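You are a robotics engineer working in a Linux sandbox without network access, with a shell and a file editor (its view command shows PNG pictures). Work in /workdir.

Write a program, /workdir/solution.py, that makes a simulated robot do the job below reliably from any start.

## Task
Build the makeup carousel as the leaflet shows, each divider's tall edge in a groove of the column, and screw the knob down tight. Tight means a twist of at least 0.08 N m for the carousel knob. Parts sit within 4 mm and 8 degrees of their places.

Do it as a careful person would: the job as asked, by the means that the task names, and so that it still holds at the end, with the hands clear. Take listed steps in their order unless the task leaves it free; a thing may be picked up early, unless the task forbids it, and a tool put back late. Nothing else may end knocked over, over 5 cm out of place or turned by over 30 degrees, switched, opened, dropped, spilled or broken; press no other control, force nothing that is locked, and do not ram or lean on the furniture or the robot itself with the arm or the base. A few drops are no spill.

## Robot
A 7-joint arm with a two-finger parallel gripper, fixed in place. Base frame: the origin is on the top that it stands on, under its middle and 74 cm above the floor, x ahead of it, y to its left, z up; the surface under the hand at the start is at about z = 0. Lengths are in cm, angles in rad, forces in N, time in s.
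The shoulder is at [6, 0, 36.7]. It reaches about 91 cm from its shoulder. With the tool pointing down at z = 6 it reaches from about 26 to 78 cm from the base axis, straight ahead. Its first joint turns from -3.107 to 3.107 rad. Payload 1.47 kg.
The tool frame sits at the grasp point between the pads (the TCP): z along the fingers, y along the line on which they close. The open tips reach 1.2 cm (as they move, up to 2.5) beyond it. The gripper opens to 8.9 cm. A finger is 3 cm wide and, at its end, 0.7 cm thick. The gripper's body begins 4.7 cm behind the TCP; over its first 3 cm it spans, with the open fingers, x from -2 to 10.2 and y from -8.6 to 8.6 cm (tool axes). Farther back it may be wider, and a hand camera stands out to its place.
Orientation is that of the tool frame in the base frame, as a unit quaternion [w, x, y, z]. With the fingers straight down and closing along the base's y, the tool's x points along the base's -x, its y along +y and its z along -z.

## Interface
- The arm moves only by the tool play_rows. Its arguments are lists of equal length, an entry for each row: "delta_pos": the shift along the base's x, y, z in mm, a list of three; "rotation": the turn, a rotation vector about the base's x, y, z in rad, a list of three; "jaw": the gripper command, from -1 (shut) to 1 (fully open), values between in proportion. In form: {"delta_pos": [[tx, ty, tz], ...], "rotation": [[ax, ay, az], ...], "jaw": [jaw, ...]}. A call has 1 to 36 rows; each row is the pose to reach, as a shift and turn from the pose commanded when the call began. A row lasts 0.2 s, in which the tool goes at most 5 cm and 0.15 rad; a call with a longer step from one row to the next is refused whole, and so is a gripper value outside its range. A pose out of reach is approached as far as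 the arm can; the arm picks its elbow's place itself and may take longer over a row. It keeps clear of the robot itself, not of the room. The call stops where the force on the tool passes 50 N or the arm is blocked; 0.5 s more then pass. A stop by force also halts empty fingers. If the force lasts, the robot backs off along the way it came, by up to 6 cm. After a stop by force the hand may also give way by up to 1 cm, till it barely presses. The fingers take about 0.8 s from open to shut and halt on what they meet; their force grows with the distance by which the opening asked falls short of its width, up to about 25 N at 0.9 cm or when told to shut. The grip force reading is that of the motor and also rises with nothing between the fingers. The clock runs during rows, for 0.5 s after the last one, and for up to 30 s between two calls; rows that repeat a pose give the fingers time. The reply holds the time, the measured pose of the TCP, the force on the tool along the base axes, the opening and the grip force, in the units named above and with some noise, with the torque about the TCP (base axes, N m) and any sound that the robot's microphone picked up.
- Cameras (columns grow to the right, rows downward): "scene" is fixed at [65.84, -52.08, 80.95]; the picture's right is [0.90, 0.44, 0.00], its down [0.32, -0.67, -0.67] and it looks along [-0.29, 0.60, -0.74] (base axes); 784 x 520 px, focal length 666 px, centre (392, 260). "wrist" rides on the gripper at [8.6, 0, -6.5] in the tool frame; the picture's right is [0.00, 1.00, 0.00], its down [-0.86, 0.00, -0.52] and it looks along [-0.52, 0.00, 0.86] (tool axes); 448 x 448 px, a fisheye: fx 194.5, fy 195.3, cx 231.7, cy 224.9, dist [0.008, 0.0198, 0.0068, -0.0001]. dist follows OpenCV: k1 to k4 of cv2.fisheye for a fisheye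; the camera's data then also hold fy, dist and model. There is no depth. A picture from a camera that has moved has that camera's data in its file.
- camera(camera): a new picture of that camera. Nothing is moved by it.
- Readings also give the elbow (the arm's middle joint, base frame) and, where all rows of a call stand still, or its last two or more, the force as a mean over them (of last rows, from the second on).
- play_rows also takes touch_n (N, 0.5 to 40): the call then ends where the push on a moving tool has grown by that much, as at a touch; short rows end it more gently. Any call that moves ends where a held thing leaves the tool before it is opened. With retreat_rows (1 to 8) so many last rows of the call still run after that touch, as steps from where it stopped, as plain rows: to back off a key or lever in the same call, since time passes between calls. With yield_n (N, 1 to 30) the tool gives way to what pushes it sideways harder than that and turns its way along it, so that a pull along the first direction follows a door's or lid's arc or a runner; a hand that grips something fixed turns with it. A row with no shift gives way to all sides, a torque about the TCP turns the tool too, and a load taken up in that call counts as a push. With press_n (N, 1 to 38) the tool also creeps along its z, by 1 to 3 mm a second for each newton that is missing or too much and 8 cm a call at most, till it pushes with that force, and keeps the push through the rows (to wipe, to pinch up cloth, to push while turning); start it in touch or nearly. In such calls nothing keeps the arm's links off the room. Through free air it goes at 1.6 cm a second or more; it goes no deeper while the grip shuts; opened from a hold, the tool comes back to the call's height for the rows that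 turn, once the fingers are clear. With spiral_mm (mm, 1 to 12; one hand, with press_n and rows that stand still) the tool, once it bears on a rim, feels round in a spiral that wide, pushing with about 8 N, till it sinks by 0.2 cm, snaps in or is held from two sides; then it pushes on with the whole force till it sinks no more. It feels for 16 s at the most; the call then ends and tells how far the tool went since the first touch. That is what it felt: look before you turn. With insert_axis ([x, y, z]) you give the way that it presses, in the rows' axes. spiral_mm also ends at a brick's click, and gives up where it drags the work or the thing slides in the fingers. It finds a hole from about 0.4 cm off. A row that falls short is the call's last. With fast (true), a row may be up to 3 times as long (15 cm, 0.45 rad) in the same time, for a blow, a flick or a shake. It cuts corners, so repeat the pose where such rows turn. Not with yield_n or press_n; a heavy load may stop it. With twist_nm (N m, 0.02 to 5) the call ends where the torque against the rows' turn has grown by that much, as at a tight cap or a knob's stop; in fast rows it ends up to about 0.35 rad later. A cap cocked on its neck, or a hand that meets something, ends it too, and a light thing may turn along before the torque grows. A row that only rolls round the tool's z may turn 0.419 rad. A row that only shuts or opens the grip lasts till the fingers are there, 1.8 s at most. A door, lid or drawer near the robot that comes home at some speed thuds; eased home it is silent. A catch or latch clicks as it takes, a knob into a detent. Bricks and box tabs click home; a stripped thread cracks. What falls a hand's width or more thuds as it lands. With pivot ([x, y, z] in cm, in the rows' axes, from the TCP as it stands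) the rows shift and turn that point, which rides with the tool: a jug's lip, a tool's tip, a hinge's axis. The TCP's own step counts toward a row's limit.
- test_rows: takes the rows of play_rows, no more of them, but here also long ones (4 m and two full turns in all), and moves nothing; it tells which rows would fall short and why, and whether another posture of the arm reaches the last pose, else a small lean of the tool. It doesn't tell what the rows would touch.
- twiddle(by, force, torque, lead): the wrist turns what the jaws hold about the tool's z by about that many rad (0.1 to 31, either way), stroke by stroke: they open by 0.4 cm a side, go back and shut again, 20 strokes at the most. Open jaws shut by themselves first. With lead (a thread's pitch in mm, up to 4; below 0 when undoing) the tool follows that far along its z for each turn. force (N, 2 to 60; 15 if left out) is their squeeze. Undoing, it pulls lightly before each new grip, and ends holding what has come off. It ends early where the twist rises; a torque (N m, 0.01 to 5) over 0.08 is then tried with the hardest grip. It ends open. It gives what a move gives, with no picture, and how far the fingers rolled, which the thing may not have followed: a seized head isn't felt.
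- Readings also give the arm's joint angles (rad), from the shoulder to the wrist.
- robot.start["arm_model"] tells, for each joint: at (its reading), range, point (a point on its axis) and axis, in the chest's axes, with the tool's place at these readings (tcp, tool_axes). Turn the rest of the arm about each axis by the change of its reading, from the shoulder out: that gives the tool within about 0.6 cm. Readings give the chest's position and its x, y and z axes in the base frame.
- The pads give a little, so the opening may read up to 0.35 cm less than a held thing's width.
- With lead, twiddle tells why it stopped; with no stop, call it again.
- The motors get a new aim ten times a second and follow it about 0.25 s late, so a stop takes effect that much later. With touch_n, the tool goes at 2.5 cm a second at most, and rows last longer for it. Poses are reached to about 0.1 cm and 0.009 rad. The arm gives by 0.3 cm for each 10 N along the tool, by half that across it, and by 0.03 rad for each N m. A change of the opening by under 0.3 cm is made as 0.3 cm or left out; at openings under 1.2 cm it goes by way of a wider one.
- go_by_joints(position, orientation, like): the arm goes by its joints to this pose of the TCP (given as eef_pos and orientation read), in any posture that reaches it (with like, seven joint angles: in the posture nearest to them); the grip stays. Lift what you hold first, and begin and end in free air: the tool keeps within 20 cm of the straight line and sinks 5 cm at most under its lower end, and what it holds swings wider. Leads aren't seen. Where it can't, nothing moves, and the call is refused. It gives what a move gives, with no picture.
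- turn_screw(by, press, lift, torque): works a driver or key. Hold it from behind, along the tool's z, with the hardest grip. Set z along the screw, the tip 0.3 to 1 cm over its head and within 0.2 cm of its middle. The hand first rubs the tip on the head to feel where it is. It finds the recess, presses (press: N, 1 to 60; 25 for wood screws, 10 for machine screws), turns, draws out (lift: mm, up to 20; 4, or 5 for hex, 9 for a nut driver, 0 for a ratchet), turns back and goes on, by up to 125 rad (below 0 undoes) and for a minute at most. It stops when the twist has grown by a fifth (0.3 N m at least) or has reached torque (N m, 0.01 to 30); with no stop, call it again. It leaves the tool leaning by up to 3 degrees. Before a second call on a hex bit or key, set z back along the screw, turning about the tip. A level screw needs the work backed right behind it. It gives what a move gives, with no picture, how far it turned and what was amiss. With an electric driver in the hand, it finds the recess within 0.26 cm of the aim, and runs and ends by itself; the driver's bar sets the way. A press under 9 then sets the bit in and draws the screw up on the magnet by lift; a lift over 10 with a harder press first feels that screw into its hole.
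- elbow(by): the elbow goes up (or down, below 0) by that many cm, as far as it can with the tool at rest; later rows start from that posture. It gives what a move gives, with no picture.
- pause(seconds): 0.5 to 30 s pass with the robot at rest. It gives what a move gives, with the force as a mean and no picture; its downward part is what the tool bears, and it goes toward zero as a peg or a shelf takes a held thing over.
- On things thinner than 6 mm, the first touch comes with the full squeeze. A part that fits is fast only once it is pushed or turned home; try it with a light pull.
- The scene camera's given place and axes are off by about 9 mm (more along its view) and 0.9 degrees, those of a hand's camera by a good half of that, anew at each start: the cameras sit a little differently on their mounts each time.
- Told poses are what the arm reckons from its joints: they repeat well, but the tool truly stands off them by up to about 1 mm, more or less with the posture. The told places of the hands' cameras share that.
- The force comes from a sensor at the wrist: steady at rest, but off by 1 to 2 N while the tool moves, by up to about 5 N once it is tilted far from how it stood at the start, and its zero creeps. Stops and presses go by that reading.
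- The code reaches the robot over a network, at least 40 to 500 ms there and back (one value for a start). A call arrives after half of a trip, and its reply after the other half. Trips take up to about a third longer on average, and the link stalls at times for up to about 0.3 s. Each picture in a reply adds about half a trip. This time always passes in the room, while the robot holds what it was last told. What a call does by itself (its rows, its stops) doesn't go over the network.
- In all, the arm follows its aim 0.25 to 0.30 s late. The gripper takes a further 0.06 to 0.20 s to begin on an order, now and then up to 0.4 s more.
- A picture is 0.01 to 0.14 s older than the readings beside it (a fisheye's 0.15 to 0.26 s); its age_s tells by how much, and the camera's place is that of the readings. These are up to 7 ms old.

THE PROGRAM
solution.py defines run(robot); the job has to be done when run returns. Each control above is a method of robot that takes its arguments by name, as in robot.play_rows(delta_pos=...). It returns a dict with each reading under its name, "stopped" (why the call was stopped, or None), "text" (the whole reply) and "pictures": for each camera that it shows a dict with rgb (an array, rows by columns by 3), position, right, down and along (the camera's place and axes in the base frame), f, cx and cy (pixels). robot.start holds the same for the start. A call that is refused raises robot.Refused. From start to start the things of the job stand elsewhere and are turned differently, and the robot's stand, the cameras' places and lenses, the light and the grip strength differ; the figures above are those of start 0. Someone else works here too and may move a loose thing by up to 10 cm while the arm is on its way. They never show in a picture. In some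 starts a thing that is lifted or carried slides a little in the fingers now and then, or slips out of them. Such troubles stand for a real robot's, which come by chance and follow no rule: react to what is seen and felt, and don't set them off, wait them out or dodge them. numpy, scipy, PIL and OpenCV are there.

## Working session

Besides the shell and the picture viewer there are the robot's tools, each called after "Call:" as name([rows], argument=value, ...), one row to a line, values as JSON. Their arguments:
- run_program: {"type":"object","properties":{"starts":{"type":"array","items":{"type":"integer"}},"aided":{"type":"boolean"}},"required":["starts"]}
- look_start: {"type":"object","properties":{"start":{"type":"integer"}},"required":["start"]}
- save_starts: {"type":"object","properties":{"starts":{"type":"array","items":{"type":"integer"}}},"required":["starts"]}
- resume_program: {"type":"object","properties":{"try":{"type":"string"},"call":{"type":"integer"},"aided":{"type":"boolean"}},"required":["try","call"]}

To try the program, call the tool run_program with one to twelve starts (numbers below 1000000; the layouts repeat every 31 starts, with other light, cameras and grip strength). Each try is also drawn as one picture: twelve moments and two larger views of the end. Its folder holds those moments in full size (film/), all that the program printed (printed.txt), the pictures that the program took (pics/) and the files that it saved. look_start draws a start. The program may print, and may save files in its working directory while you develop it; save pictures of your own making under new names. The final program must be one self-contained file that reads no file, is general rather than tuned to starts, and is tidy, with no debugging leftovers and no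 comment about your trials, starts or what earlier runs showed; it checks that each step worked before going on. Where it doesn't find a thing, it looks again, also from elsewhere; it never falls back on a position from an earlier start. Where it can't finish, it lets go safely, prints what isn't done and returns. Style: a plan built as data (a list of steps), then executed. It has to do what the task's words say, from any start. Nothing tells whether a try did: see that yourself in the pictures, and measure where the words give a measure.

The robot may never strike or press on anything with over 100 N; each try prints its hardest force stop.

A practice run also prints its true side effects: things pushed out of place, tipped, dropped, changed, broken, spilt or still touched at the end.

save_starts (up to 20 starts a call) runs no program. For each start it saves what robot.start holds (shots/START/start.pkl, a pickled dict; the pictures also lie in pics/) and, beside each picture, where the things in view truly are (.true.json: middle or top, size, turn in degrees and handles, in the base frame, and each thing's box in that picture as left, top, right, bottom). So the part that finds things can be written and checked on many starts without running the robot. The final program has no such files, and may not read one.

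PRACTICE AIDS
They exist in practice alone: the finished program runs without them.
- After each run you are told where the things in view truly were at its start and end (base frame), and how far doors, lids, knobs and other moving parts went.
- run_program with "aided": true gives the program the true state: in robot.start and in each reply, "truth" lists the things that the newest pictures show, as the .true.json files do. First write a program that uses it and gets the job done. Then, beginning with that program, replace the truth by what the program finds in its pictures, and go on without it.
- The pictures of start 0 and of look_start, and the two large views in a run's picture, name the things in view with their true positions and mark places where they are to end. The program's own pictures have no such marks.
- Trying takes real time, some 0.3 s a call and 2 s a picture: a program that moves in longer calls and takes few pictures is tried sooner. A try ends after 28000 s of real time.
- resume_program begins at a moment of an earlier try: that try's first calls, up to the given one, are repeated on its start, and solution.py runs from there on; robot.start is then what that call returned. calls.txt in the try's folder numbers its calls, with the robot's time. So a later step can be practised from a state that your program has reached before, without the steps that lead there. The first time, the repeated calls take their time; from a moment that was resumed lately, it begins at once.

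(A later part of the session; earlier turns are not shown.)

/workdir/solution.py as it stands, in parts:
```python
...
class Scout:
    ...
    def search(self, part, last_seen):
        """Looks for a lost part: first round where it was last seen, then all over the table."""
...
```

View /workdir/tmp/o.png

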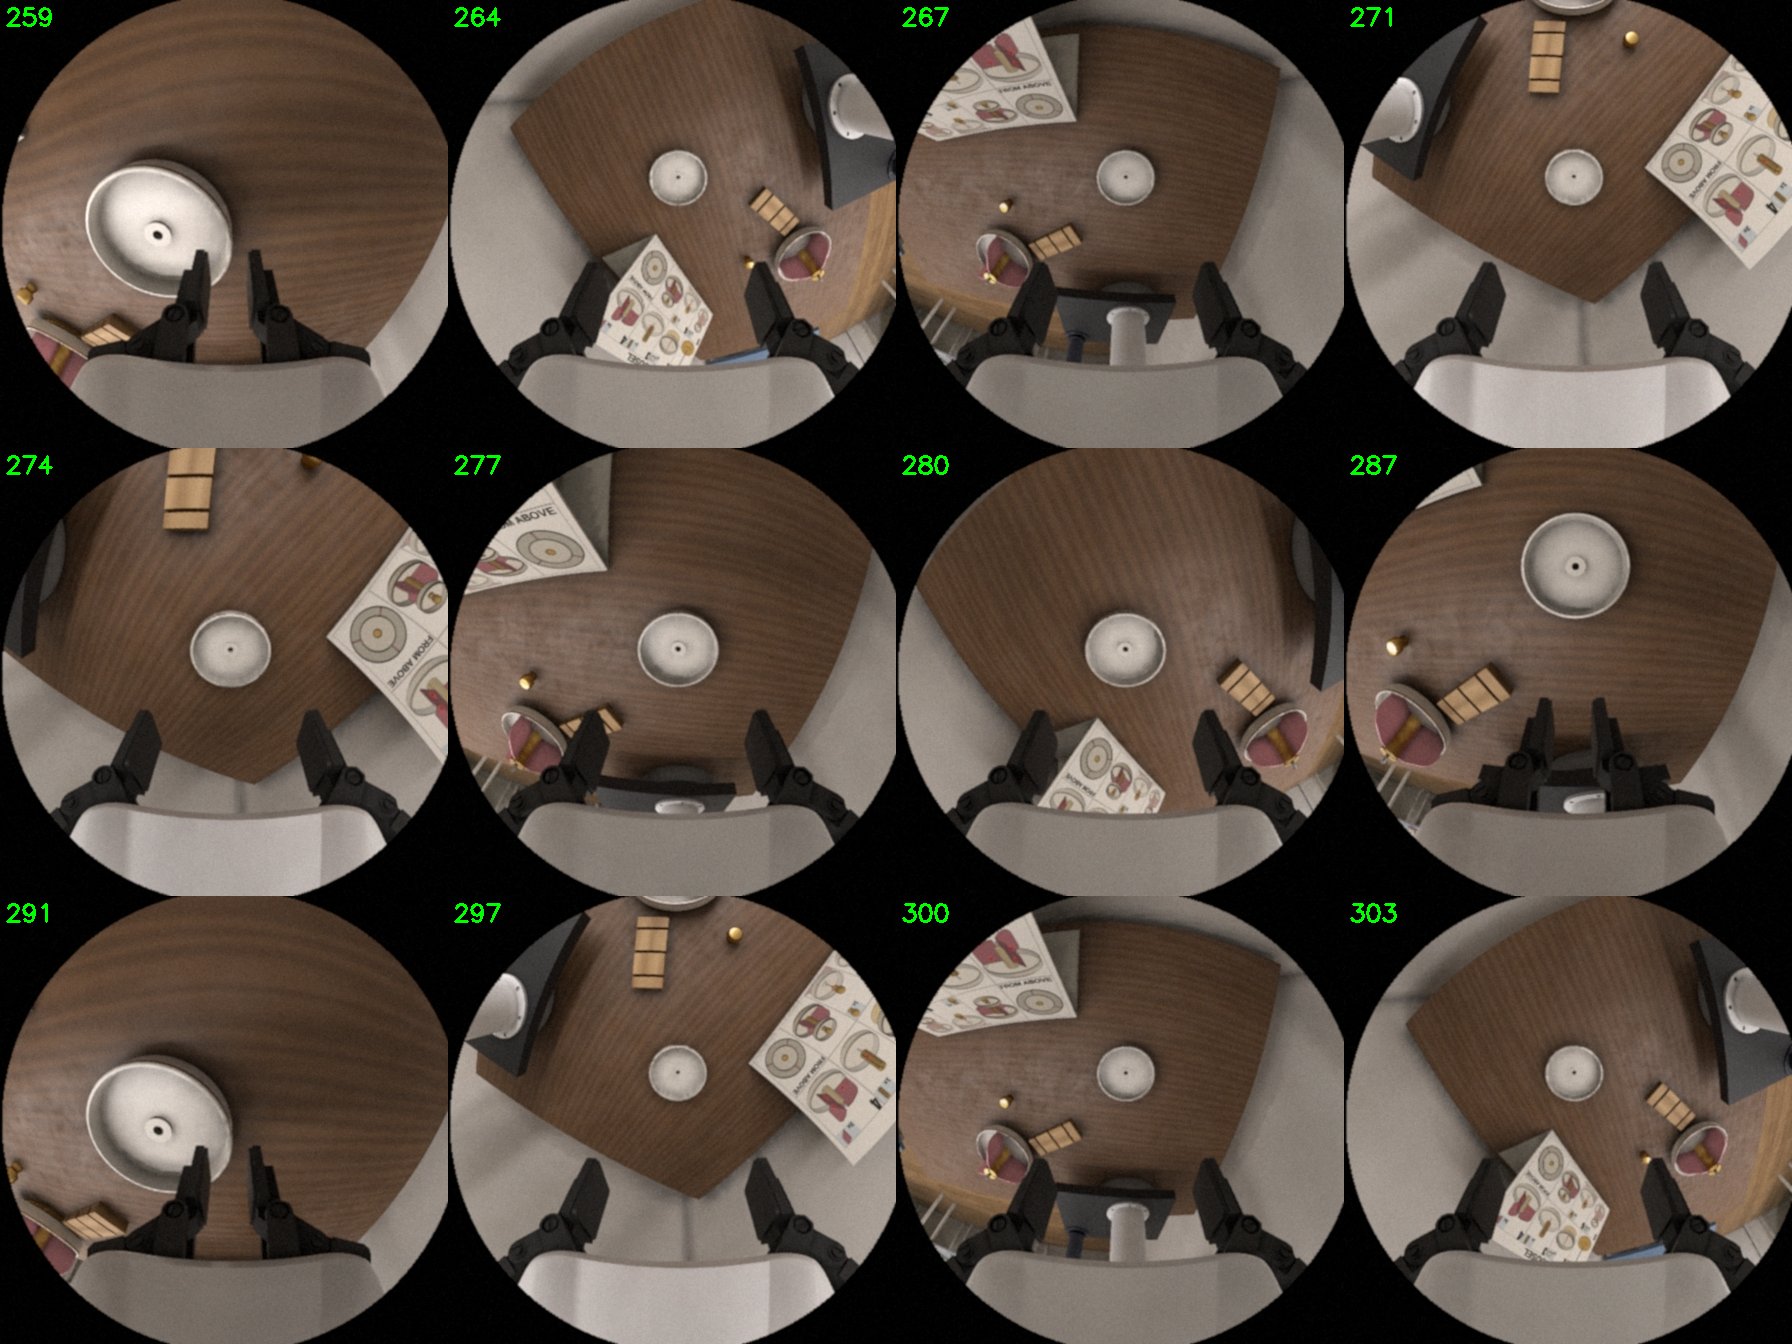

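```bash
cd /workdir && grep -n "no longer where" -B8 -A3 runs/043_start137/notes.txt | cut -c1-220; echo ....; grep -n "no longer where" -B8 -A3 runs/043_start152/notes.txt | cut -c1-220; grep -c "no longer where" runs/04[0-3]*/notes.txt runs/040*/printed.txt 2>/dev/null| grep -v ":0"
```

```text
98-[220 t468 p36] STEP put the small dish over the rod
99-[220 t468 p36] grasp small dish 2.96 (0, -5.95, 1.7) 0.0 True False twist -0.09
100-[224 t478 p37] examine small dish [ 0.21 -0.14  0.  ] 0.77
101-[224 t478 p37]    exact [44.85  3.99  0.1 ] [-0.1   0.03  0.1 ] 1.0
102-[228 t488 p38] hover [-0.51 -0.08 -0.  ] 0.5
103-[239 t517 p41] matches [(np.float32(0.99), [44.8, 4.1, 1.2], (1.0)), (np.float32(0.96), [44.8, 4.0, 1.5], (0.99)), (np.float32(0.96), [44.8, 4.0, 1.5], (-1.0))]
104-[248 t539 p44] matches [(np.float32(0.94), [44.8, 4.1, 1.2], (1.0)), (np.float32(0.91), [44.8, 4.1, 1.4], (1.0)), (np.float32(0.91), [44.8, 4.1, 1.4], (1.0))]
105-[248 t539 p44] RESTING small dish [([44.8, 3.9, 1.2], 0, [0.0, 2.4])] EST (array([44.78,  4.11,  1.2 ]), array([0., 0., 1.]))
106:[248 t539 p44] TROUBLE the small dish was no longer where it had been
107-[250 t543 p44] STEP put the small dish over the rod
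108-[250 t543 p44] grasp small dish 2.91 (0, -5.95, 1.7) 0.0 True False twist 0.05
109-[254 t553 p45] examine small dish [ 0.17 -0.11 -0.  ] 0.76
....
96-[206 t393 p36] STEP put the small dish over the rod
97-[206 t393 p36] grasp small dish 2.94 (0, -5.95, 1.7) 0.0 True False twist -0.15
98-[210 t402 p37] examine small dish [0.22 0.08 0.  ] 0.82
99-[210 t402 p37]    exact [40.73 20.91  0.1 ] [-0.11  0.02  0.1 ] 1.0
100-[214 t410 p38] hover [-0.53  0.01  0.  ] 0.52
101-[224 t435 p41] matches [(np.float32(0.97), [40.6, 21.0, 1.2], (1.0)), (np.float32(0.94), [40.7, 20.9, 1.5], (0.99)), (np.float32(0.94), [40.7, 20.9, 1.5], (0.99))]
102-[233 t454 p44] matches [(np.float32(0.88), [40.7, 20.9, 1.2], (1.0)), (np.float32(0.85), [40.7, 20.9, 1.4], (1.0)), (np.float32(0.85), [40.7, 20.9, 1.4], (-1.0))]
103-[233 t454 p44] RESTING small dish [([40.8, 20.9, 1.2], 0, [0.0, 2.4])] EST (array([40.67, 20.92,  1.2 ]), array([0., 0., 1.]))
104:[233 t454 p44] TROUBLE the small dish was no longer where it had been
105-[235 t457 p44] STEP put the small dish over the rod
106-[235 t457 p44] grasp small dish 2.91 (0, -5.95, 1.7) 0.0 True False twist 0.11
107-[239 t466 p45] examine small dish [ 0.21  0.02 -0.  ] 0.81
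108-[239 t466 p45]    exact [40.75 20.94  0.1 ] [-0.14 -0.    0.1 ] 1.0
109-[243 t474 p46] hover [-0.49 -0.18  0.  ] 0.61
110-[254 t501 p49] matches [(np.float32(0.96), [40.6, 21.0, 1.2], (1.0)), (np.float32(0.93), [40.7, 20.9, 1.5], (0.99)), (np.float32(0.93), [40.7, 21.0, 1.5], (0.99))]
111-[263 t519 p52] matches [(np.float32(0.87), [40.6, 20.9, 1.2], (1.0)), (np.float32(0.85), [40.8, 20.9, 1.4], (1.0)), (np.float32(0.85), [40.7, 20.9, 1.4], (-1.0))]
112-[263 t519 p52] RESTING small dish [([40.8, 20.9, 1.2], 0, [0.0, 2.4])] EST (array([40.63, 20.93,  1.2 ]), array([0., 0., 1.]))
113:[263 t519 p52] TROUBLE the small dish was no longer where it had been
114-[268 t531 p53] carousel large dish [ 0.05 -0.11  0.05] 1.0 0.55
115-[268 t531 p53]    tip [0.01 0.02 0.  ] 1.0
116-[268 t531 p53]    column [-0.01 -0.04  2.2 ] -0.5 1.0
runs/041_start131/notes.txt:1
runs/041_start136/notes.txt:1
runs/041_start139/notes.txt:1
runs/043_start137/notes.txt:1
runs/043_start140/notes.txt:1
runs/043_start146/notes.txt:1
runs/043_start152/notes.txt:2
runs/043_start154/notes.txt:1
runs/040_start106/printed.txt:1
runs/040_start119/printed.txt:2
```

```bash
cd /workdir && grep -n "^def fit_outline" -A45 solution.py; grep -n "^def likeness" -A25 solution.py; grep -n "^class View" -A110 solution.py; sed -n 1840,1905p solution.py
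```

```text
329:def fit_outline(views, part, pose, freedom=SLIDING, reaches=(8, 4, 2)):
330-    return fit(lambda pose, reach: [outline_edges(view, part, pose, reach) for view in views], pose, reaches, freedom)[0]
331-
332-
333-def likeness(views, part, pose):
334-    """1 where the part's colour fills its silhouette and ends there, 0 or less where nothing shows."""
335-    scores = []
336-    for view in views:
337-        shape = np.zeros(view.clear.shape, np.uint8)
338-        corners = view.pixels(pose(outline(view, part, pose)[0]))
339-        cv2.fillPoly(shape, [np.round(corners * 16).astype(np.int32)], 1, shift=4)
340-        near, far = (cv2.dilate(shape, np.ones((size, size), np.uint8)) for size in (3, 9))
341-        body, border = (shape > 0) & view.clear, (far > near) & view.clear
342-        if body.sum() > 0.4 * shape.sum() and border.any():
343-            scores.append(view.shade(part)[body].mean() - view.shade(part)[border].mean())
344-    return np.mean(scores) if scores else 0.0
345-
346-
347-def rim_edges(view, part, pose, reach):
348-    """Edges of a round part's top rim, where that stands out against what lies below."""
349-    points, tangents = circle(part.radius, part.height, 90 if part.radius > 3 else 30)
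350-    if part.colour == "white":
351-        usable = ((pose.inverse()(view.camera.p) - points) * np.cross(tangents, UP)).sum(1) < 0
352-    else:
353-        usable = ~(view.sample(view.glare, pose(points * [0.95, 0.95, 1])) > 0.5) | (part is not FOOT)
354-    channel = view.light[..., 1 if part.colour == "gold" else 2].copy()
355-    return find_edges(view, channel, pose, points[usable], tangents[usable], reach)
356-
357-
358-def fit_rim(view, part, pose, freedom=SLIDING):
359-    return fit(lambda pose, reach: [rim_edges(view, part, pose, reach)], pose, (3, 1.5), freedom)
360-
361-
362-def column_marks():
363-    """Points and tangents along the column's top rim and the sides of its grooves; one is along x."""
364-    rim, along_rim = circle(COLUMN.radius, COLUMN.height, 60)
365-    sides = np.array([(r, y, COLUMN.height) for r in np.linspace(1.05, 1.85, 8) for y in (-0.23, 0.23)])
366-    points = np.vstack([rim[2:19], sides])
367-    tangents = np.vstack([along_rim[2:19], np.tile([1.0, 0, 0], (len(sides), 1))])
368-    turns = [turn(UP * angle).T for angle in GROOVES]
369-    return np.vstack([points @ each for each in turns]), np.vstack([tangents @ each for each in turns])
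370-
371-
372-def fit_column(view, pose):
373-    """The column's exact place and the direction of its grooves, seen from above."""
374-    pose = fit(lambda pose, reach: [find_edges(view, view.light, pose, *circle(COLUMN.radius, COLUMN.height), reach)],
333:def likeness(views, part, pose):
334-    """1 where the part's colour fills its silhouette and ends there, 0 or less where nothing shows."""
335-    scores = []
336-    for view in views:
337-        shape = np.zeros(view.clear.shape, np.uint8)
338-        corners = view.pixels(pose(outline(view, part, pose)[0]))
339-        cv2.fillPoly(shape, [np.round(corners * 16).astype(np.int32)], 1, shift=4)
340-        near, far = (cv2.dilate(shape, np.ones((size, size), np.uint8)) for size in (3, 9))
341-        body, border = (shape > 0) & view.clear, (far > near) & view.clear
342-        if body.sum() > 0.4 * shape.sum() and border.any():
343-            scores.append(view.shade(part)[body].mean() - view.shade(part)[border].mean())
344-    return np.mean(scores) if scores else 0.0
345-
346-
347-def rim_edges(view, part, pose, reach):
348-    """Edges of a round part's top rim, where that stands out against what lies below."""
349-    points, tangents = circle(part.radius, part.height, 90 if part.radius > 3 else 30)
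350-    if part.colour == "white":
351-        usable = ((pose.inverse()(view.camera.p) - points) * np.cross(tangents, UP)).sum(1) < 0
352-    else:
353-        usable = ~(view.sample(view.glare, pose(points * [0.95, 0.95, 1])) > 0.5) | (part is not FOOT)
354-    channel = view.light[..., 1 if part.colour == "gold" else 2].copy()
355-    return find_edges(view, channel, pose, points[usable], tangents[usable], reach)
356-
357-
358-def fit_rim(view, part, pose, freedom=SLIDING):
187:class View:
188-    """One wrist picture: its fisheye geometry and how much each pixel has the parts' colours."""
189-
190-    def __init__(self, picture, tool, width, mount):
191-        self.tool, self.width = tool, width
192-        self.told = Pose(picture["position"], np.c_[picture["right"], picture["down"], picture["along"]])
193-        self.focal = np.array([picture["f"], picture["fy"]])
194-        self.centre = np.array([picture["cx"], picture["cy"]])
195-        self.lens = np.r_[picture["dist"][::-1], 1.0]
196-        self.rgb = rgb = picture["rgb"].astype(np.float32)
197-        self.light = (rgb / 255) ** 2.2
198-
199-        # The gripper's grey body at the picture's lower edge serves as the white reference.
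200-        logs = np.log(cv2.GaussianBlur(rgb, (0, 0), 0.7) + 4)
201-        logs -= np.median(logs[434:445, 195:255], axis=(0, 1))
202-        red, yellow = logs[..., 0] - logs[..., 1], logs[..., 1] - logs[..., 2]
203-        self.blush = red - yellow
204-        self.glare = ramp(rgb[..., 0], 243, 252)
205-        gold = ramp(yellow - red, 0.08, 0.22)
206-        beside_gold = cv2.dilate(cv2.blur(gold, (3, 3)), np.ones((15, 15), np.uint8))
207-        self.shades = {
208-            "pink": ramp(self.blush, 0.12, 0.32),
209-            "gold": np.maximum(gold, self.glare * beside_gold),
210-            "white": ramp(abs(red) + abs(yellow), 0.22, 0.12) * ramp(logs.mean(2), -0.55, -0.3),
211-        }
212-        self.use_mount(mount)
213-
214-    def use_mount(self, mount):
215-        """Corrects the camera's told place, and marks the pixels that the hand leaves clear."""
216-        self.camera = self.told.nudged(mount)
217-        rows, columns = np.indices(self.glare.shape)
218-        body_edge = self.pixels(self.tool([3.8, 0, -4.6]))
219-        lowest = np.where(abs(columns - body_edge[0]) < 50, body_edge[1] - 8, 335)
220-        self.clear = (np.hypot(rows - 223.5, columns - 223.5) < 217) & (rows < lowest)
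221-        fingers = [self.tool(points * [1, side, 1]) for points in finger_points(self.width) for side in (1, -1)]
222-        self.clear = self.without(fingers).clear
223-
224-    def without(self, bodies, but=()):
225-        """This view with the bodies, each given by points that span it, blanked out, but for those before them."""
226-        blank = np.zeros(self.clear.shape, np.uint8)
227-        for points, value in [(points, 1) for points in bodies] + [(points, 0) for points in but]:
228-            cv2.fillConvexPoly(blank, cv2.convexHull(np.round(self.pixels(points)).astype(np.int32)), value)
229-        view = copy.copy(self)
230-        view.clear = self.clear & (cv2.dilate(blank, np.ones((5, 5), np.uint8)) == 0)
231-        return view
232-
233-    def pixels(self, points):
234-        local = (np.asarray(points, float) - self.camera.p) @ self.camera.R
235-        off_axis = np.hypot(local[..., 0], local[..., 1]) + 1e-9
236-        angle = np.arctan2(off_axis, local[..., 2])
237-        scale = angle * np.polyval(self.lens, angle ** 2) / off_axis
238-        return local[..., :2] * scale[..., None] * self.focal + self.centre
239-
240-    def rays(self, pixels):
241-        plane = (np.asarray(pixels, float) - self.centre) / self.focal
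242-        angle = bent = np.linalg.norm(plane, axis=-1, keepdims=True) + 1e-9
243-        for _ in range(12):
244-            angle = bent / np.polyval(self.lens, angle ** 2)
245-        return np.concatenate([plane * np.sin(angle) / bent, np.cos(angle)], -1) @ self.camera.R.T
246-
247-    def sample(self, image, points):
248-        """The image's values at these points of the room; NaN where they are out of sight."""
249-        u, v = np.moveaxis(self.pixels(points), -1, 0)
250-        return ndimage.map_coordinates(np.where(self.clear, image, np.nan), [v, u], order=1, cval=np.nan)
251-
252-    def shade(self, part):
253-        return self.shades[part.colour]
254-
255-
256-# ---------------------------------------------------------------- fitting shapes to pictures
257-
258-@dataclass
259-class Edges:
260-    """Points of a model, and where a picture shows the edges that belong to them."""
261-    view: View
262-    points: np.ndarray
263-    found: np.ndarray
264-    normals: np.ndarray
265-
266-    def misfit(self, pose):
267-        return ((self.view.pixels(pose(self.points)) - self.found) * self.normals).sum(1)
268-
269-
270-def find_edges(view, image, pose, points, tangents, reach):
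271-    """The steepest outward fall (in a colour image: change) within reach pixels of each point."""
272-    at = view.pixels(pose(points))
273-    normals = (view.pixels(pose(points + 0.01 * tangents)) - at)[:, ::-1] * [-1, 1]
274-    normals /= np.linalg.norm(normals, axis=1, keepdims=True) + 1e-12
275-    steps = np.arange(-reach - 1, reach + 1.01, 0.25)
276-    probes = (at[:, None] + steps[:, None] * normals[:, None]).astype(np.float32)
277-    slope = 4 * ndimage.gaussian_filter1d(cv2.remap(image, probes, None, cv2.INTER_CUBIC), 2, axis=1, order=1)
278-    slope = np.linalg.norm(slope, axis=2) if image.ndim == 3 else -slope
279-    peak = np.argmax(slope[:, 4:-4], axis=1) + 4
280-    before, top, after = (slope[np.arange(len(at)), peak + k] for k in (-1, 0, 1))
281-    offset = steps[peak] + 0.125 * (before - after) / np.minimum(before - 2 * top + after, -1e-9)
282-    good = (top >= np.maximum(before, after)) & (top > max(0.25 * np.percentile(top, 70), 0.006))
283-    good &= view.sample(view.glare, pose(points)) >= 0
284-    return Edges(view, points[good], (at + offset[:, None] * normals)[good], normals[good])
285-
286-
287-def outline(view, part, pose):
288-    """Points and tangents, in the part's frame, along its silhouette."""
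289-    sights = pose(part.corners) - view.camera.p
290-    ahead = sights.mean(0) / np.linalg.norm(sights.mean(0))
291-    right = np.cross(ahead, [0.6, 0.7, 0.39])
292-    plane = sights @ np.c_[right, np.cross(ahead, right)] / (sights @ ahead)[:, None]
293-    ring = part.corners[cv2.convexHull(100 * plane.astype(np.float32), clockwise=True, returnPoints=False)[:, 0]]
294-    sides = np.roll(ring, -1, axis=0) - ring
295-    lengths = np.linalg.norm(view.pixels(pose(ring + sides)) - view.pixels(pose(ring)), axis=1)
296-    marks = np.arange(0.5, 80) / 80 * lengths.sum()
297-    side = np.searchsorted(np.cumsum(lengths), marks)
        if self.held is None:
            arm.open_to(arm.width + 1.5)
            arm.move(self.lifted(arm.aim), 2)
            if self.misses % 2 == 0:
                self.look_at_carousel(pointing_down(bearing(self.room.foot.p)), 22)
        elif isinstance(trouble, Slipped):
            lost = Thing(self.held.part, arm.pose @ self.held.pose)
            self.release()
            self.room.add(self.search(lost.part, lost.middle))
        else:
            arm.move(self.lifted(arm.aim), 1.5)
            self.grasp.final &= self.held.part.colour != "gold" and self.misses % 3 > 0

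    def carry_out(self, title, action, part):
        """Tries a step until it works or has failed too often."""
        self.misses, trouble = 0, None
        while True:
            try:
                if trouble:
                    self.recover(trouble)
                return action(self, part)
            except (Trouble, self.arm.robot.Refused, ValueError) as latest:     # the last from a fit that breaks down
                print(f"{title}: {latest}")
                trouble = latest
                if self.misses >= 12:
                    raise

    def give_up(self):
        """Puts down what is held, if need be right where the hand is, and gets the hand clear."""
        arm = self.arm
        with contextlib.suppress(Trouble, arm.robot.Refused):
            if self.held is not None:
                self.put_down()
        with contextlib.suppress(Trouble, arm.robot.Refused):
            if self.held is not None:
                arm.feel(-UP * arm.pose.p[2], 3)
                self.release()
            arm.move(self.lifted(arm.aim), 2)


PLAN = [
    ("put the large dish over the rod", Builder.begin_with, LARGE_DISH),
    ("put the column over the rod", Builder.thread_on, COLUMN),
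    ("put the first divider in a groove", Builder.slot_in, DIVIDER),
    ("put the second divider in a groove", Builder.slot_in, DIVIDER),
    ("put the third divider in a groove", Builder.slot_in, DIVIDER),
    ("put the small dish over the rod", Builder.thread_on, SMALL_DISH),
    ("set the knob on the rod", Builder.thread_on, KNOB),
    ("screw the knob down tight", Builder.screw_down, KNOB),
    ("take the hand clear", Builder.stand_back, KNOB),
]


def run(robot):
    builder = Builder(robot)
    steps = list(PLAN)
    try:
        builder.get_bearings()
        while steps:
            builder.carry_out(*steps[0])
            steps.pop(0)
    except Exception as trouble:
        builder.give_up()
        print(f"Stopping because {trouble}. Not done: {'; '.join(title for title, _, _ in steps)}.")
    else:
        print("The carousel is built and its knob is tight.")
```

```bash
cd /workdir && python - <<'E'
import glob,re,numpy as np,collections
D=collections.defaultdict(list); E=collections.defaultdict(list)
for f in sorted(glob.glob('runs/0[34]*/notes.txt')):
    part=None
    for l in open(f):
        m=re.search(r'\] examine (.*?) \[(.*?)\] (\S+)',l)
        if m:
            part=m[1]; E[part].append((np.hypot(*np.array(m[2].split(),float)[:2]),float(m[3]),f.split('/')[1],int(l[1:].split()[0])))
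        m=re.search(r'\] hover \[(.*?)\] (\S+)',l)
        if m: D[part].append((np.hypot(*np.array(m[1].split(),float)[:2]),float(m[2]),f.split('/')[1],int(l[1:].split()[0])))
for name,T in (('hover',D),('examine',E)):
  for p,v in T.items():
    a=np.array([x[:2] for x in v])
    print(name,p,len(v),'dist pct',np.percentile(a[:,0],[50,75,90,97,100]).round(2),'like pct',np.percentile(a[:,1],[0,3,10,25,50]).round(2))
    print('    far',[(round(x[0],2),x[1],x[2],x[3]) for x in sorted(v,key=lambda x:-x[0])[:8]] if name=='hover' else '')
    print('    low',[(round(x[0],2),x[1],x[2],x[3]) for x in sorted(v,key=lambda x:x[1])[:12]])
E
grep -n "hover" -B12 -A8 src/i_hand.py; grep -n "^GRIPS" -A22 solution.py
```

```text
hover large dish 95 dist pct [0.1  0.17 0.38 0.65 1.85] like pct [0.07 0.17 0.66 0.77 0.87]
    far [(np.float64(1.85), 0.17, '043_start146', 47), (np.float64(1.08), 0.07, '043_start140', 46), (np.float64(0.91), 0.17, '036_start7', 48), (np.float64(0.59), 0.67, '033_start83', 47), (np.float64(0.58), 0.24, '030_start29', 46), (np.float64(0.55), 0.87, '036_start1', 124), (np.float64(0.54), 0.66, '032_start83', 47), (np.float64(0.5), 0.66, '043_start145', 47)]
    low [(np.float64(1.08), 0.07, '043_start140', 46), (np.float64(0.26), 0.15, '041_start131', 46), (np.float64(0.91), 0.17, '036_start7', 48), (np.float64(1.85), 0.17, '043_start146', 47), (np.float64(0.43), 0.22, '041_start136', 49), (np.float64(0.58), 0.24, '030_start29', 46), (np.float64(0.0), 0.29, '035_start29', 46), (np.float64(0.08), 0.62, '041_start124', 73), (np.float64(0.54), 0.66, '032_start83', 47), (np.float64(0.5), 0.66, '043_start145', 47), (np.float64(0.59), 0.67, '033_start83', 47), (np.float64(0.02), 0.68, '034_start0', 49)]
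hover column 102 dist pct [0.11 0.14 0.2  0.28 0.36] like pct [0.48 0.65 0.74 0.81 0.87]
    far [(np.float64(0.36), 0.83, '034_start26', 226), (np.float64(0.33), 0.73, '034_start21', 244), (np.float64(0.28), 0.84, '034_start25', 256), (np.float64(0.28), 0.76, '034_start0', 188), (np.float64(0.27), 0.89, '043_start152', 80), (np.float64(0.24), 0.86, '034_start12', 271), (np.float64(0.24), 0.9, '035_start6', 80), (np.float64(0.24), 0.89, '035_start19', 75)]
    low [(np.float64(0.19), 0.48, '031_start39', 191), (np.float64(0.12), 0.62, '043_start146', 112), (np.float64(0.17), 0.63, '031_start60', 76), (np.float64(0.11), 0.65, '032_start26', 74), (np.float64(0.13), 0.67, '032_start83', 85), (np.float64(0.16), 0.71, '032_start24', 106), (np.float64(0.2), 0.71, '043_start144', 80), (np.float64(0.14), 0.73, '031_start17', 81), (np.float64(0.33), 0.73, '034_start21', 244), (np.float64(0.06), 0.74, '031_start39', 85), (np.float64(0.12), 0.74, '034_start29', 74), (np.float64(0.28), 0.76, '034_start0', 188)]
hover divider 176 dist pct [ 0.09  0.13  0.2   0.31 10.47] like pct [0.17 0.6  0.78 0.82 0.85]
    far [(np.float64(10.47), 0.17, '032_start83', 259), (np.float64(6.25), 0.19, '032_start83', 272), (np.float64(1.35), 0.2, '032_start83', 249), (np.float64(0.58), 0.18, '032_start83', 236), (np.float64(0.39), 0.77, '032_start23', 186), (np.float64(0.32), 0.87, '041_start138', 179), (np.float64(0.27), 0.36, '031_start60', 180), (np.float64(0.25), 0.85, '030_start13', 118)]
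    low [(np.float64(10.47), 0.17, '032_start83', 259), (np.float64(0.58), 0.18, '032_start83', 236), (np.float64(6.25), 0.19, '032_start83', 272), (np.float64(1.35), 0.2, '032_start83', 249), (np.float64(0.27), 0.36, '031_start60', 180), (np.float64(0.09), 0.59, '033_start83', 272), (np.float64(0.25), 0.63, '030_start8', 243), (np.float64(0.11), 0.64, '030_start21', 309), (np.float64(0.12), 0.72, '030_start8', 148), (np.float64(0.12), 0.73, '033_start70', 187), (np.float64(0.14), 0.74, '041_start139', 114), (np.float64(0.11), 0.77, '030_start15', 329)]
hover small dish 81 dist pct [0.11 0.16 0.43 0.52 0.67] like pct [0.09 0.5  0.61 0.77 0.84]
    far [(np.float64(0.67), 0.48, '030_start13', 226), (np.float64(0.53), 0.52, '043_start152', 214), (np.float64(0.52), 0.61, '043_start152', 243), (np.float64(0.52), 0.5, '043_start137', 228), (np.float64(0.48), 0.69, '037_start2', 160), (np.float64(0.47), 0.53, '043_start137', 258), (np.float64(0.46), 0.62, '037_start2', 80), (np.float64(0.46), 0.72, '037_start2', 277)]
    low [(np.float64(0.39), 0.09, '031_start17', 232), (np.float64(0.67), 0.48, '030_start13', 226), (np.float64(0.31), 0.5, '030_start13', 236), (np.float64(0.52), 0.5, '043_start137', 228), (np.float64(0.53), 0.52, '043_start152', 214), (np.float64(0.47), 0.53, '043_start137', 258), (np.float64(0.19), 0.55, '043_start153', 230), (np.float64(0.43), 0.56, '030_start29', 290), (np.float64(0.52), 0.61, '043_start152', 243), (np.float64(0.46), 0.62, '037_start2', 80), (np.float64(0.14), 0.64, '031_start60', 219), (np.float64(0.13), 0.67, '035_start29', 253)]
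hover knob 163 dist pct [0.09 0.17 0.3  0.62 1.04] like pct [0.   0.36 0.72 0.82 0.87]
    far [(np.float64(1.04), 0.66, '035_start29', 341), (np.float64(0.7), 0.45, '039_start23', 440), (np.float64(0.7), 0.56, '038_start23', 178), (np.float64(0.68), 0.57, '038_start23', 149), (np.float64(0.63), 0.42, '039_start23', 536), (np.float64(0.62), -0.0, '039_start12', 150), (np.float64(0.46), 0.72, '039_start19', 310), (np.float64(0.45), 0.71, '039_start23', 524)]
    low [(np.float64(0.0), 0.0, '031_start20', 279), (np.float64(0.0), 0.0, '038_start7', 107), (np.float64(0.62), -0.0, '039_start12', 150), (np.float64(0.0), 0.0, '041_start139', 289), (np.float64(0.0), 0.0, '043_start154', 48), (np.float64(0.63), 0.42, '039_start23', 536), (np.float64(0.7), 0.45, '039_start23', 440), (np.float64(0.7), 0.56, '038_start23', 178), (np.float64(0.68), 0.57, '038_start23', 149), (np.float64(0.19), 0.59, '035_start19', 452), (np.float64(0.2), 0.6, '039_start19', 392), (np.float64(0.1), 0.64, '039_start12', 90)]
examine large dish 96 dist pct [0.16 0.25 0.35 0.61 0.9 ] like pct [0.23 0.72 0.82 0.89 0.93]
    far 
    low [(np.float64(0.45), 0.23, '030_start29', 54), (np.float64(0.14), 0.72, '032_start83', 53), (np.float64(0.31), 0.72, '033_start83', 43), (np.float64(0.25), 0.72, '033_start83', 75), (np.float64(0.6), 0.73, '043_start154', 95), (np.float64(0.26), 0.74, '032_start83', 43), (np.float64(0.28), 0.74, '043_start145', 43), (np.float64(0.25), 0.79, '036_start7', 399), (np.float64(0.36), 0.79, '043_start152', 40), (np.float64(0.24), 0.81, '036_start7', 44), (np.float64(0.24), 0.82, '032_start23', 44), (np.float64(0.25), 0.82, '036_start7', 149)]
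examine column 104 dist pct [0.12 0.2  0.27 0.42 0.94] like pct [0.   0.82 0.86 0.9  0.91]
    far 
    low [(np.float64(0.25), 0.0, '034_start0', 158), (np.float64(0.2), 0.0, '034_start21', 213), (np.float64(0.07), 0.71, '041_start136', 165), (np.float64(0.11), 0.82, '034_start25', 190), (np.float64(0.02), 0.82, '034_start25', 273), (np.float64(0.17), 0.85, '034_start12', 287), (np.float64(0.04), 0.85, '034_start29', 182), (np.float64(0.16), 0.85, '041_start136', 205), (np.float64(0.01), 0.86, '034_start12', 130), (np.float64(0.02), 0.86, '034_start12', 213), (np.float64(0.19), 0.86, '034_start21', 240), (np.float64(0.04), 0.86, '041_start136', 241)]
examine divider 178 dist pct [0.09 0.13 0.23 0.35 1.14] like pct [0.15 0.54 0.86 0.9  0.93]
    far 
    low [(np.float64(0.61), 0.15, '030_start21', 218), (np.float64(0.12), 0.49, '032_start83', 278), (np.float64(0.72), 0.51, '032_start83', 232), (np.float64(0.15), 0.51, '032_start83', 245), (np.float64(0.07), 0.52, '032_start83', 255), (np.float64(0.08), 0.52, '032_start83', 268), (np.float64(0.5), 0.57, '031_start60', 176), (np.float64(0.23), 0.74, '035_start6', 262), (np.float64(0.15), 0.8, '043_start142', 104), (np.float64(0.08), 0.83, '043_start152', 112), (np.float64(0.11), 0.84, '033_start83', 206), (np.float64(0.1), 0.84, '041_start139', 176)]
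examine small dish 82 dist pct [0.13 0.19 0.23 0.27 0.42] like pct [-0.1   0.79  0.83  0.87  0.9 ]
    far 
    low [(np.float64(0.0), -0.1, '031_start17', 238), (np.float64(0.2), 0.76, '043_start137', 254), (np.float64(0.25), 0.77, '043_start137', 224), (np.float64(0.24), 0.81, '033_start83', 299), (np.float64(0.18), 0.81, '043_start142', 199), (np.float64(0.2), 0.81, '043_start145', 213), (np.float64(0.21), 0.81, '043_start152', 239), (np.float64(0.23), 0.82, '043_start152', 210), (np.float64(0.14), 0.83, '030_start13', 232), (np.float64(0.28), 0.83, '032_start23', 224), (np.float64(0.19), 0.83, '043_start152', 272), (np.float64(0.13), 0.84, '035_start29', 249)]
examine knob 241 dist pct [0.09 0.18 0.33 0.49 1.55] like pct [0.   0.61 0.76 0.8  0.87]
    far 
    low [(np.float64(0.0), 0.0, '031_start20', 285), (np.float64(0.28), 0.0, '039_start7', 220), (np.float64(0.0), 0.0, '039_start7', 245), (np.float64(0.0), 0.0, '039_start7', 276), (np.float64(0.0), 0.0, '039_start7', 301), (np.float64(0.28), 0.0, '039_start7', 332), (np.float64(0.0), 0.0, '039_start7', 357), (np.float64(0.09), 0.61, '035_start29', 337), (np.float64(0.07), 0.63, '039_start19', 238), (np.float64(0.57), 0.63, '039_start23', 259), (np.float64(0.08), 0.65, '041_start135', 237), (np.float64(0.25), 0.68, '039_start12', 522)]
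172-        view = self.look_from(self.sight_pose(thing.middle, tool.R))
173-        pose = self.examine(view, thing)
174-        self.expect(thing, pose is not None)
175-        if part is KNOB and knob_reversed(view, pose):
176-            thing.pose = rested(part, end_for_end(part, pose))
177-            raise Trouble("the knob lies the other way round")
178-        if part.radius and thing.standing:
179-            grasp.tool = Pose(axes=pose.R.T @ thing.pose.R) @ grasp.tool
180-        thing.pose, tool = pose, pose @ grasp.tool
181-        back = way_out(tool)
182-        view = self.look_from(tool.shifted(back * (((thing.corners - tool.p) @ back).max() + 4.6)))
183-        again = fit_outline([view], part, pose)
184:        note("hover", np.round(again(part.middle) - thing.middle, 2), round(likeness([view], part, pose), 2))  #dev
185-        self.expect(thing, flat(again(part.middle) - thing.middle) < 0.5 and likeness([view], part, pose) > 0.3)
186-        self.close_on(thing, grasp)
187-        if thing.slotted:
188-            self.pull_block(thing)
189-        arm.move(arm.aim.shifted(2.2 * back), 0.6)
190-        self.draw_out()
191-        return True
192-
1178:GRIPS = [
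1179-    Grip(LARGE_DISH, ALL_ROUND, (0, 9.35, 1.7), 2.4, 0.44),
1180-    Grip(LARGE_DISH, ALL_ROUND, (0, -9.35, 1.7), 2.4, 0.44),
1181-    Grip(COLUMN, ALL_ROUND, (0, 0, 8.1), 5.6, 3.96),
1182-    Grip(COLUMN, ALL_ROUND, (0, 0, 1.9), 5.6, 3.96),
1183-    Grip(DIVIDER, [np.pi], (-3.6, 0, 7.0), 2.2, 0.40),
1184-    Grip(DIVIDER, [0], (3.6, 0, 7.0), 2.2, 0.40, builds=False),
1185-    Grip(DIVIDER, [np.pi / 2], (0, -4.1, 3.8), 8.9, 8.2, builds=False),
1186-    Grip(DIVIDER, [-np.pi / 2], (0, 4.1, 3.8), 8.9, 8.2, builds=False),
1187-    Grip(SMALL_DISH, ALL_ROUND, (0, 5.95, 1.7), 2.4, 0.56),
1188-    Grip(SMALL_DISH, ALL_ROUND, (0, -5.95, 1.7), 2.4, 0.56),
1189-    Grip(KNOB, ALL_ROUND, (0, 0, 2.3), 4.4, 2.96),
1190-]
1191-
1192-
1193-@dataclass(eq=False)
1194-class Grasp:
1195-    """A grip on a thing as it lies."""
1196-    grip: Grip
1197-    tool: Pose              # in the part's frame
1198-    pitch: float            # of the tool when the part is upright
1199-    final: bool = False     # whether the part is built in from it, or put down first
1200-    grazing: bool = False   # whether the fingertips go right down to what the part lies on
```

```bash
cd /workdir && ls runs/044_start207/pics/*.png | xargs -n1 basename | tr '\n' ' ' | cut -c1-900; python - <<'E'
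import cv2,numpy as np,glob
fs=sorted(glob.glob('runs/044_start207/pics/*_wrist.png'))[10:40]
ims=[]
for f in fs:
    im=cv2.resize(cv2.imread(f),(300,300),interpolation=cv2.INTER_AREA); cv2.putText(im,f.split('/')[-1][:3],(5,25),0,0.8,(0,255,0),2); ims.append(im)
cv2.imwrite('tmp/o.png',np.vstack([np.hstack(ims[i:i+6]) for i in range(0,30,6)]))
E
```

```text
000_scene.png 000_wrist.png 007_wrist.png 011_wrist.png 015_wrist.png 019_wrist.png 023_wrist.png 026_wrist.png 030_wrist.png 034_wrist.png 038_wrist.png 042_wrist.png 046_wrist.png 054_wrist.png 062_wrist.png 068_wrist.png 072_wrist.png 076_wrist.png 079_wrist.png 083_wrist.png 087_wrist.png 096_wrist.png 101_wrist.png 107_wrist.png 111_wrist.png 114_wrist.png 118_wrist.png 121_wrist.png 125_wrist.png 131_wrist.png 135_wrist.png 140_wrist.png 146_wrist.png 149_wrist.png 153_wrist.png 156_wrist.png 159_wrist.png 163_wrist.png 172_wrist.png 176_wrist.png 183_wrist.png 186_wrist.png 201_wrist.png 206_wrist.png 210_wrist.png 217_wrist.png 220_wrist.png 233_wrist.png 237_wrist.png 241_wrist.png 249_wrist.png 253_wrist.png 270_wrist.png 274_wrist.png 278_wrist.png 285_wrist.png 289_wrist.png 304_wrist.png 308_wrist.png 312_wrist.png 320_wrist.png 324_wrist.png 331_wrist.png 346_wrist.png 350_
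```

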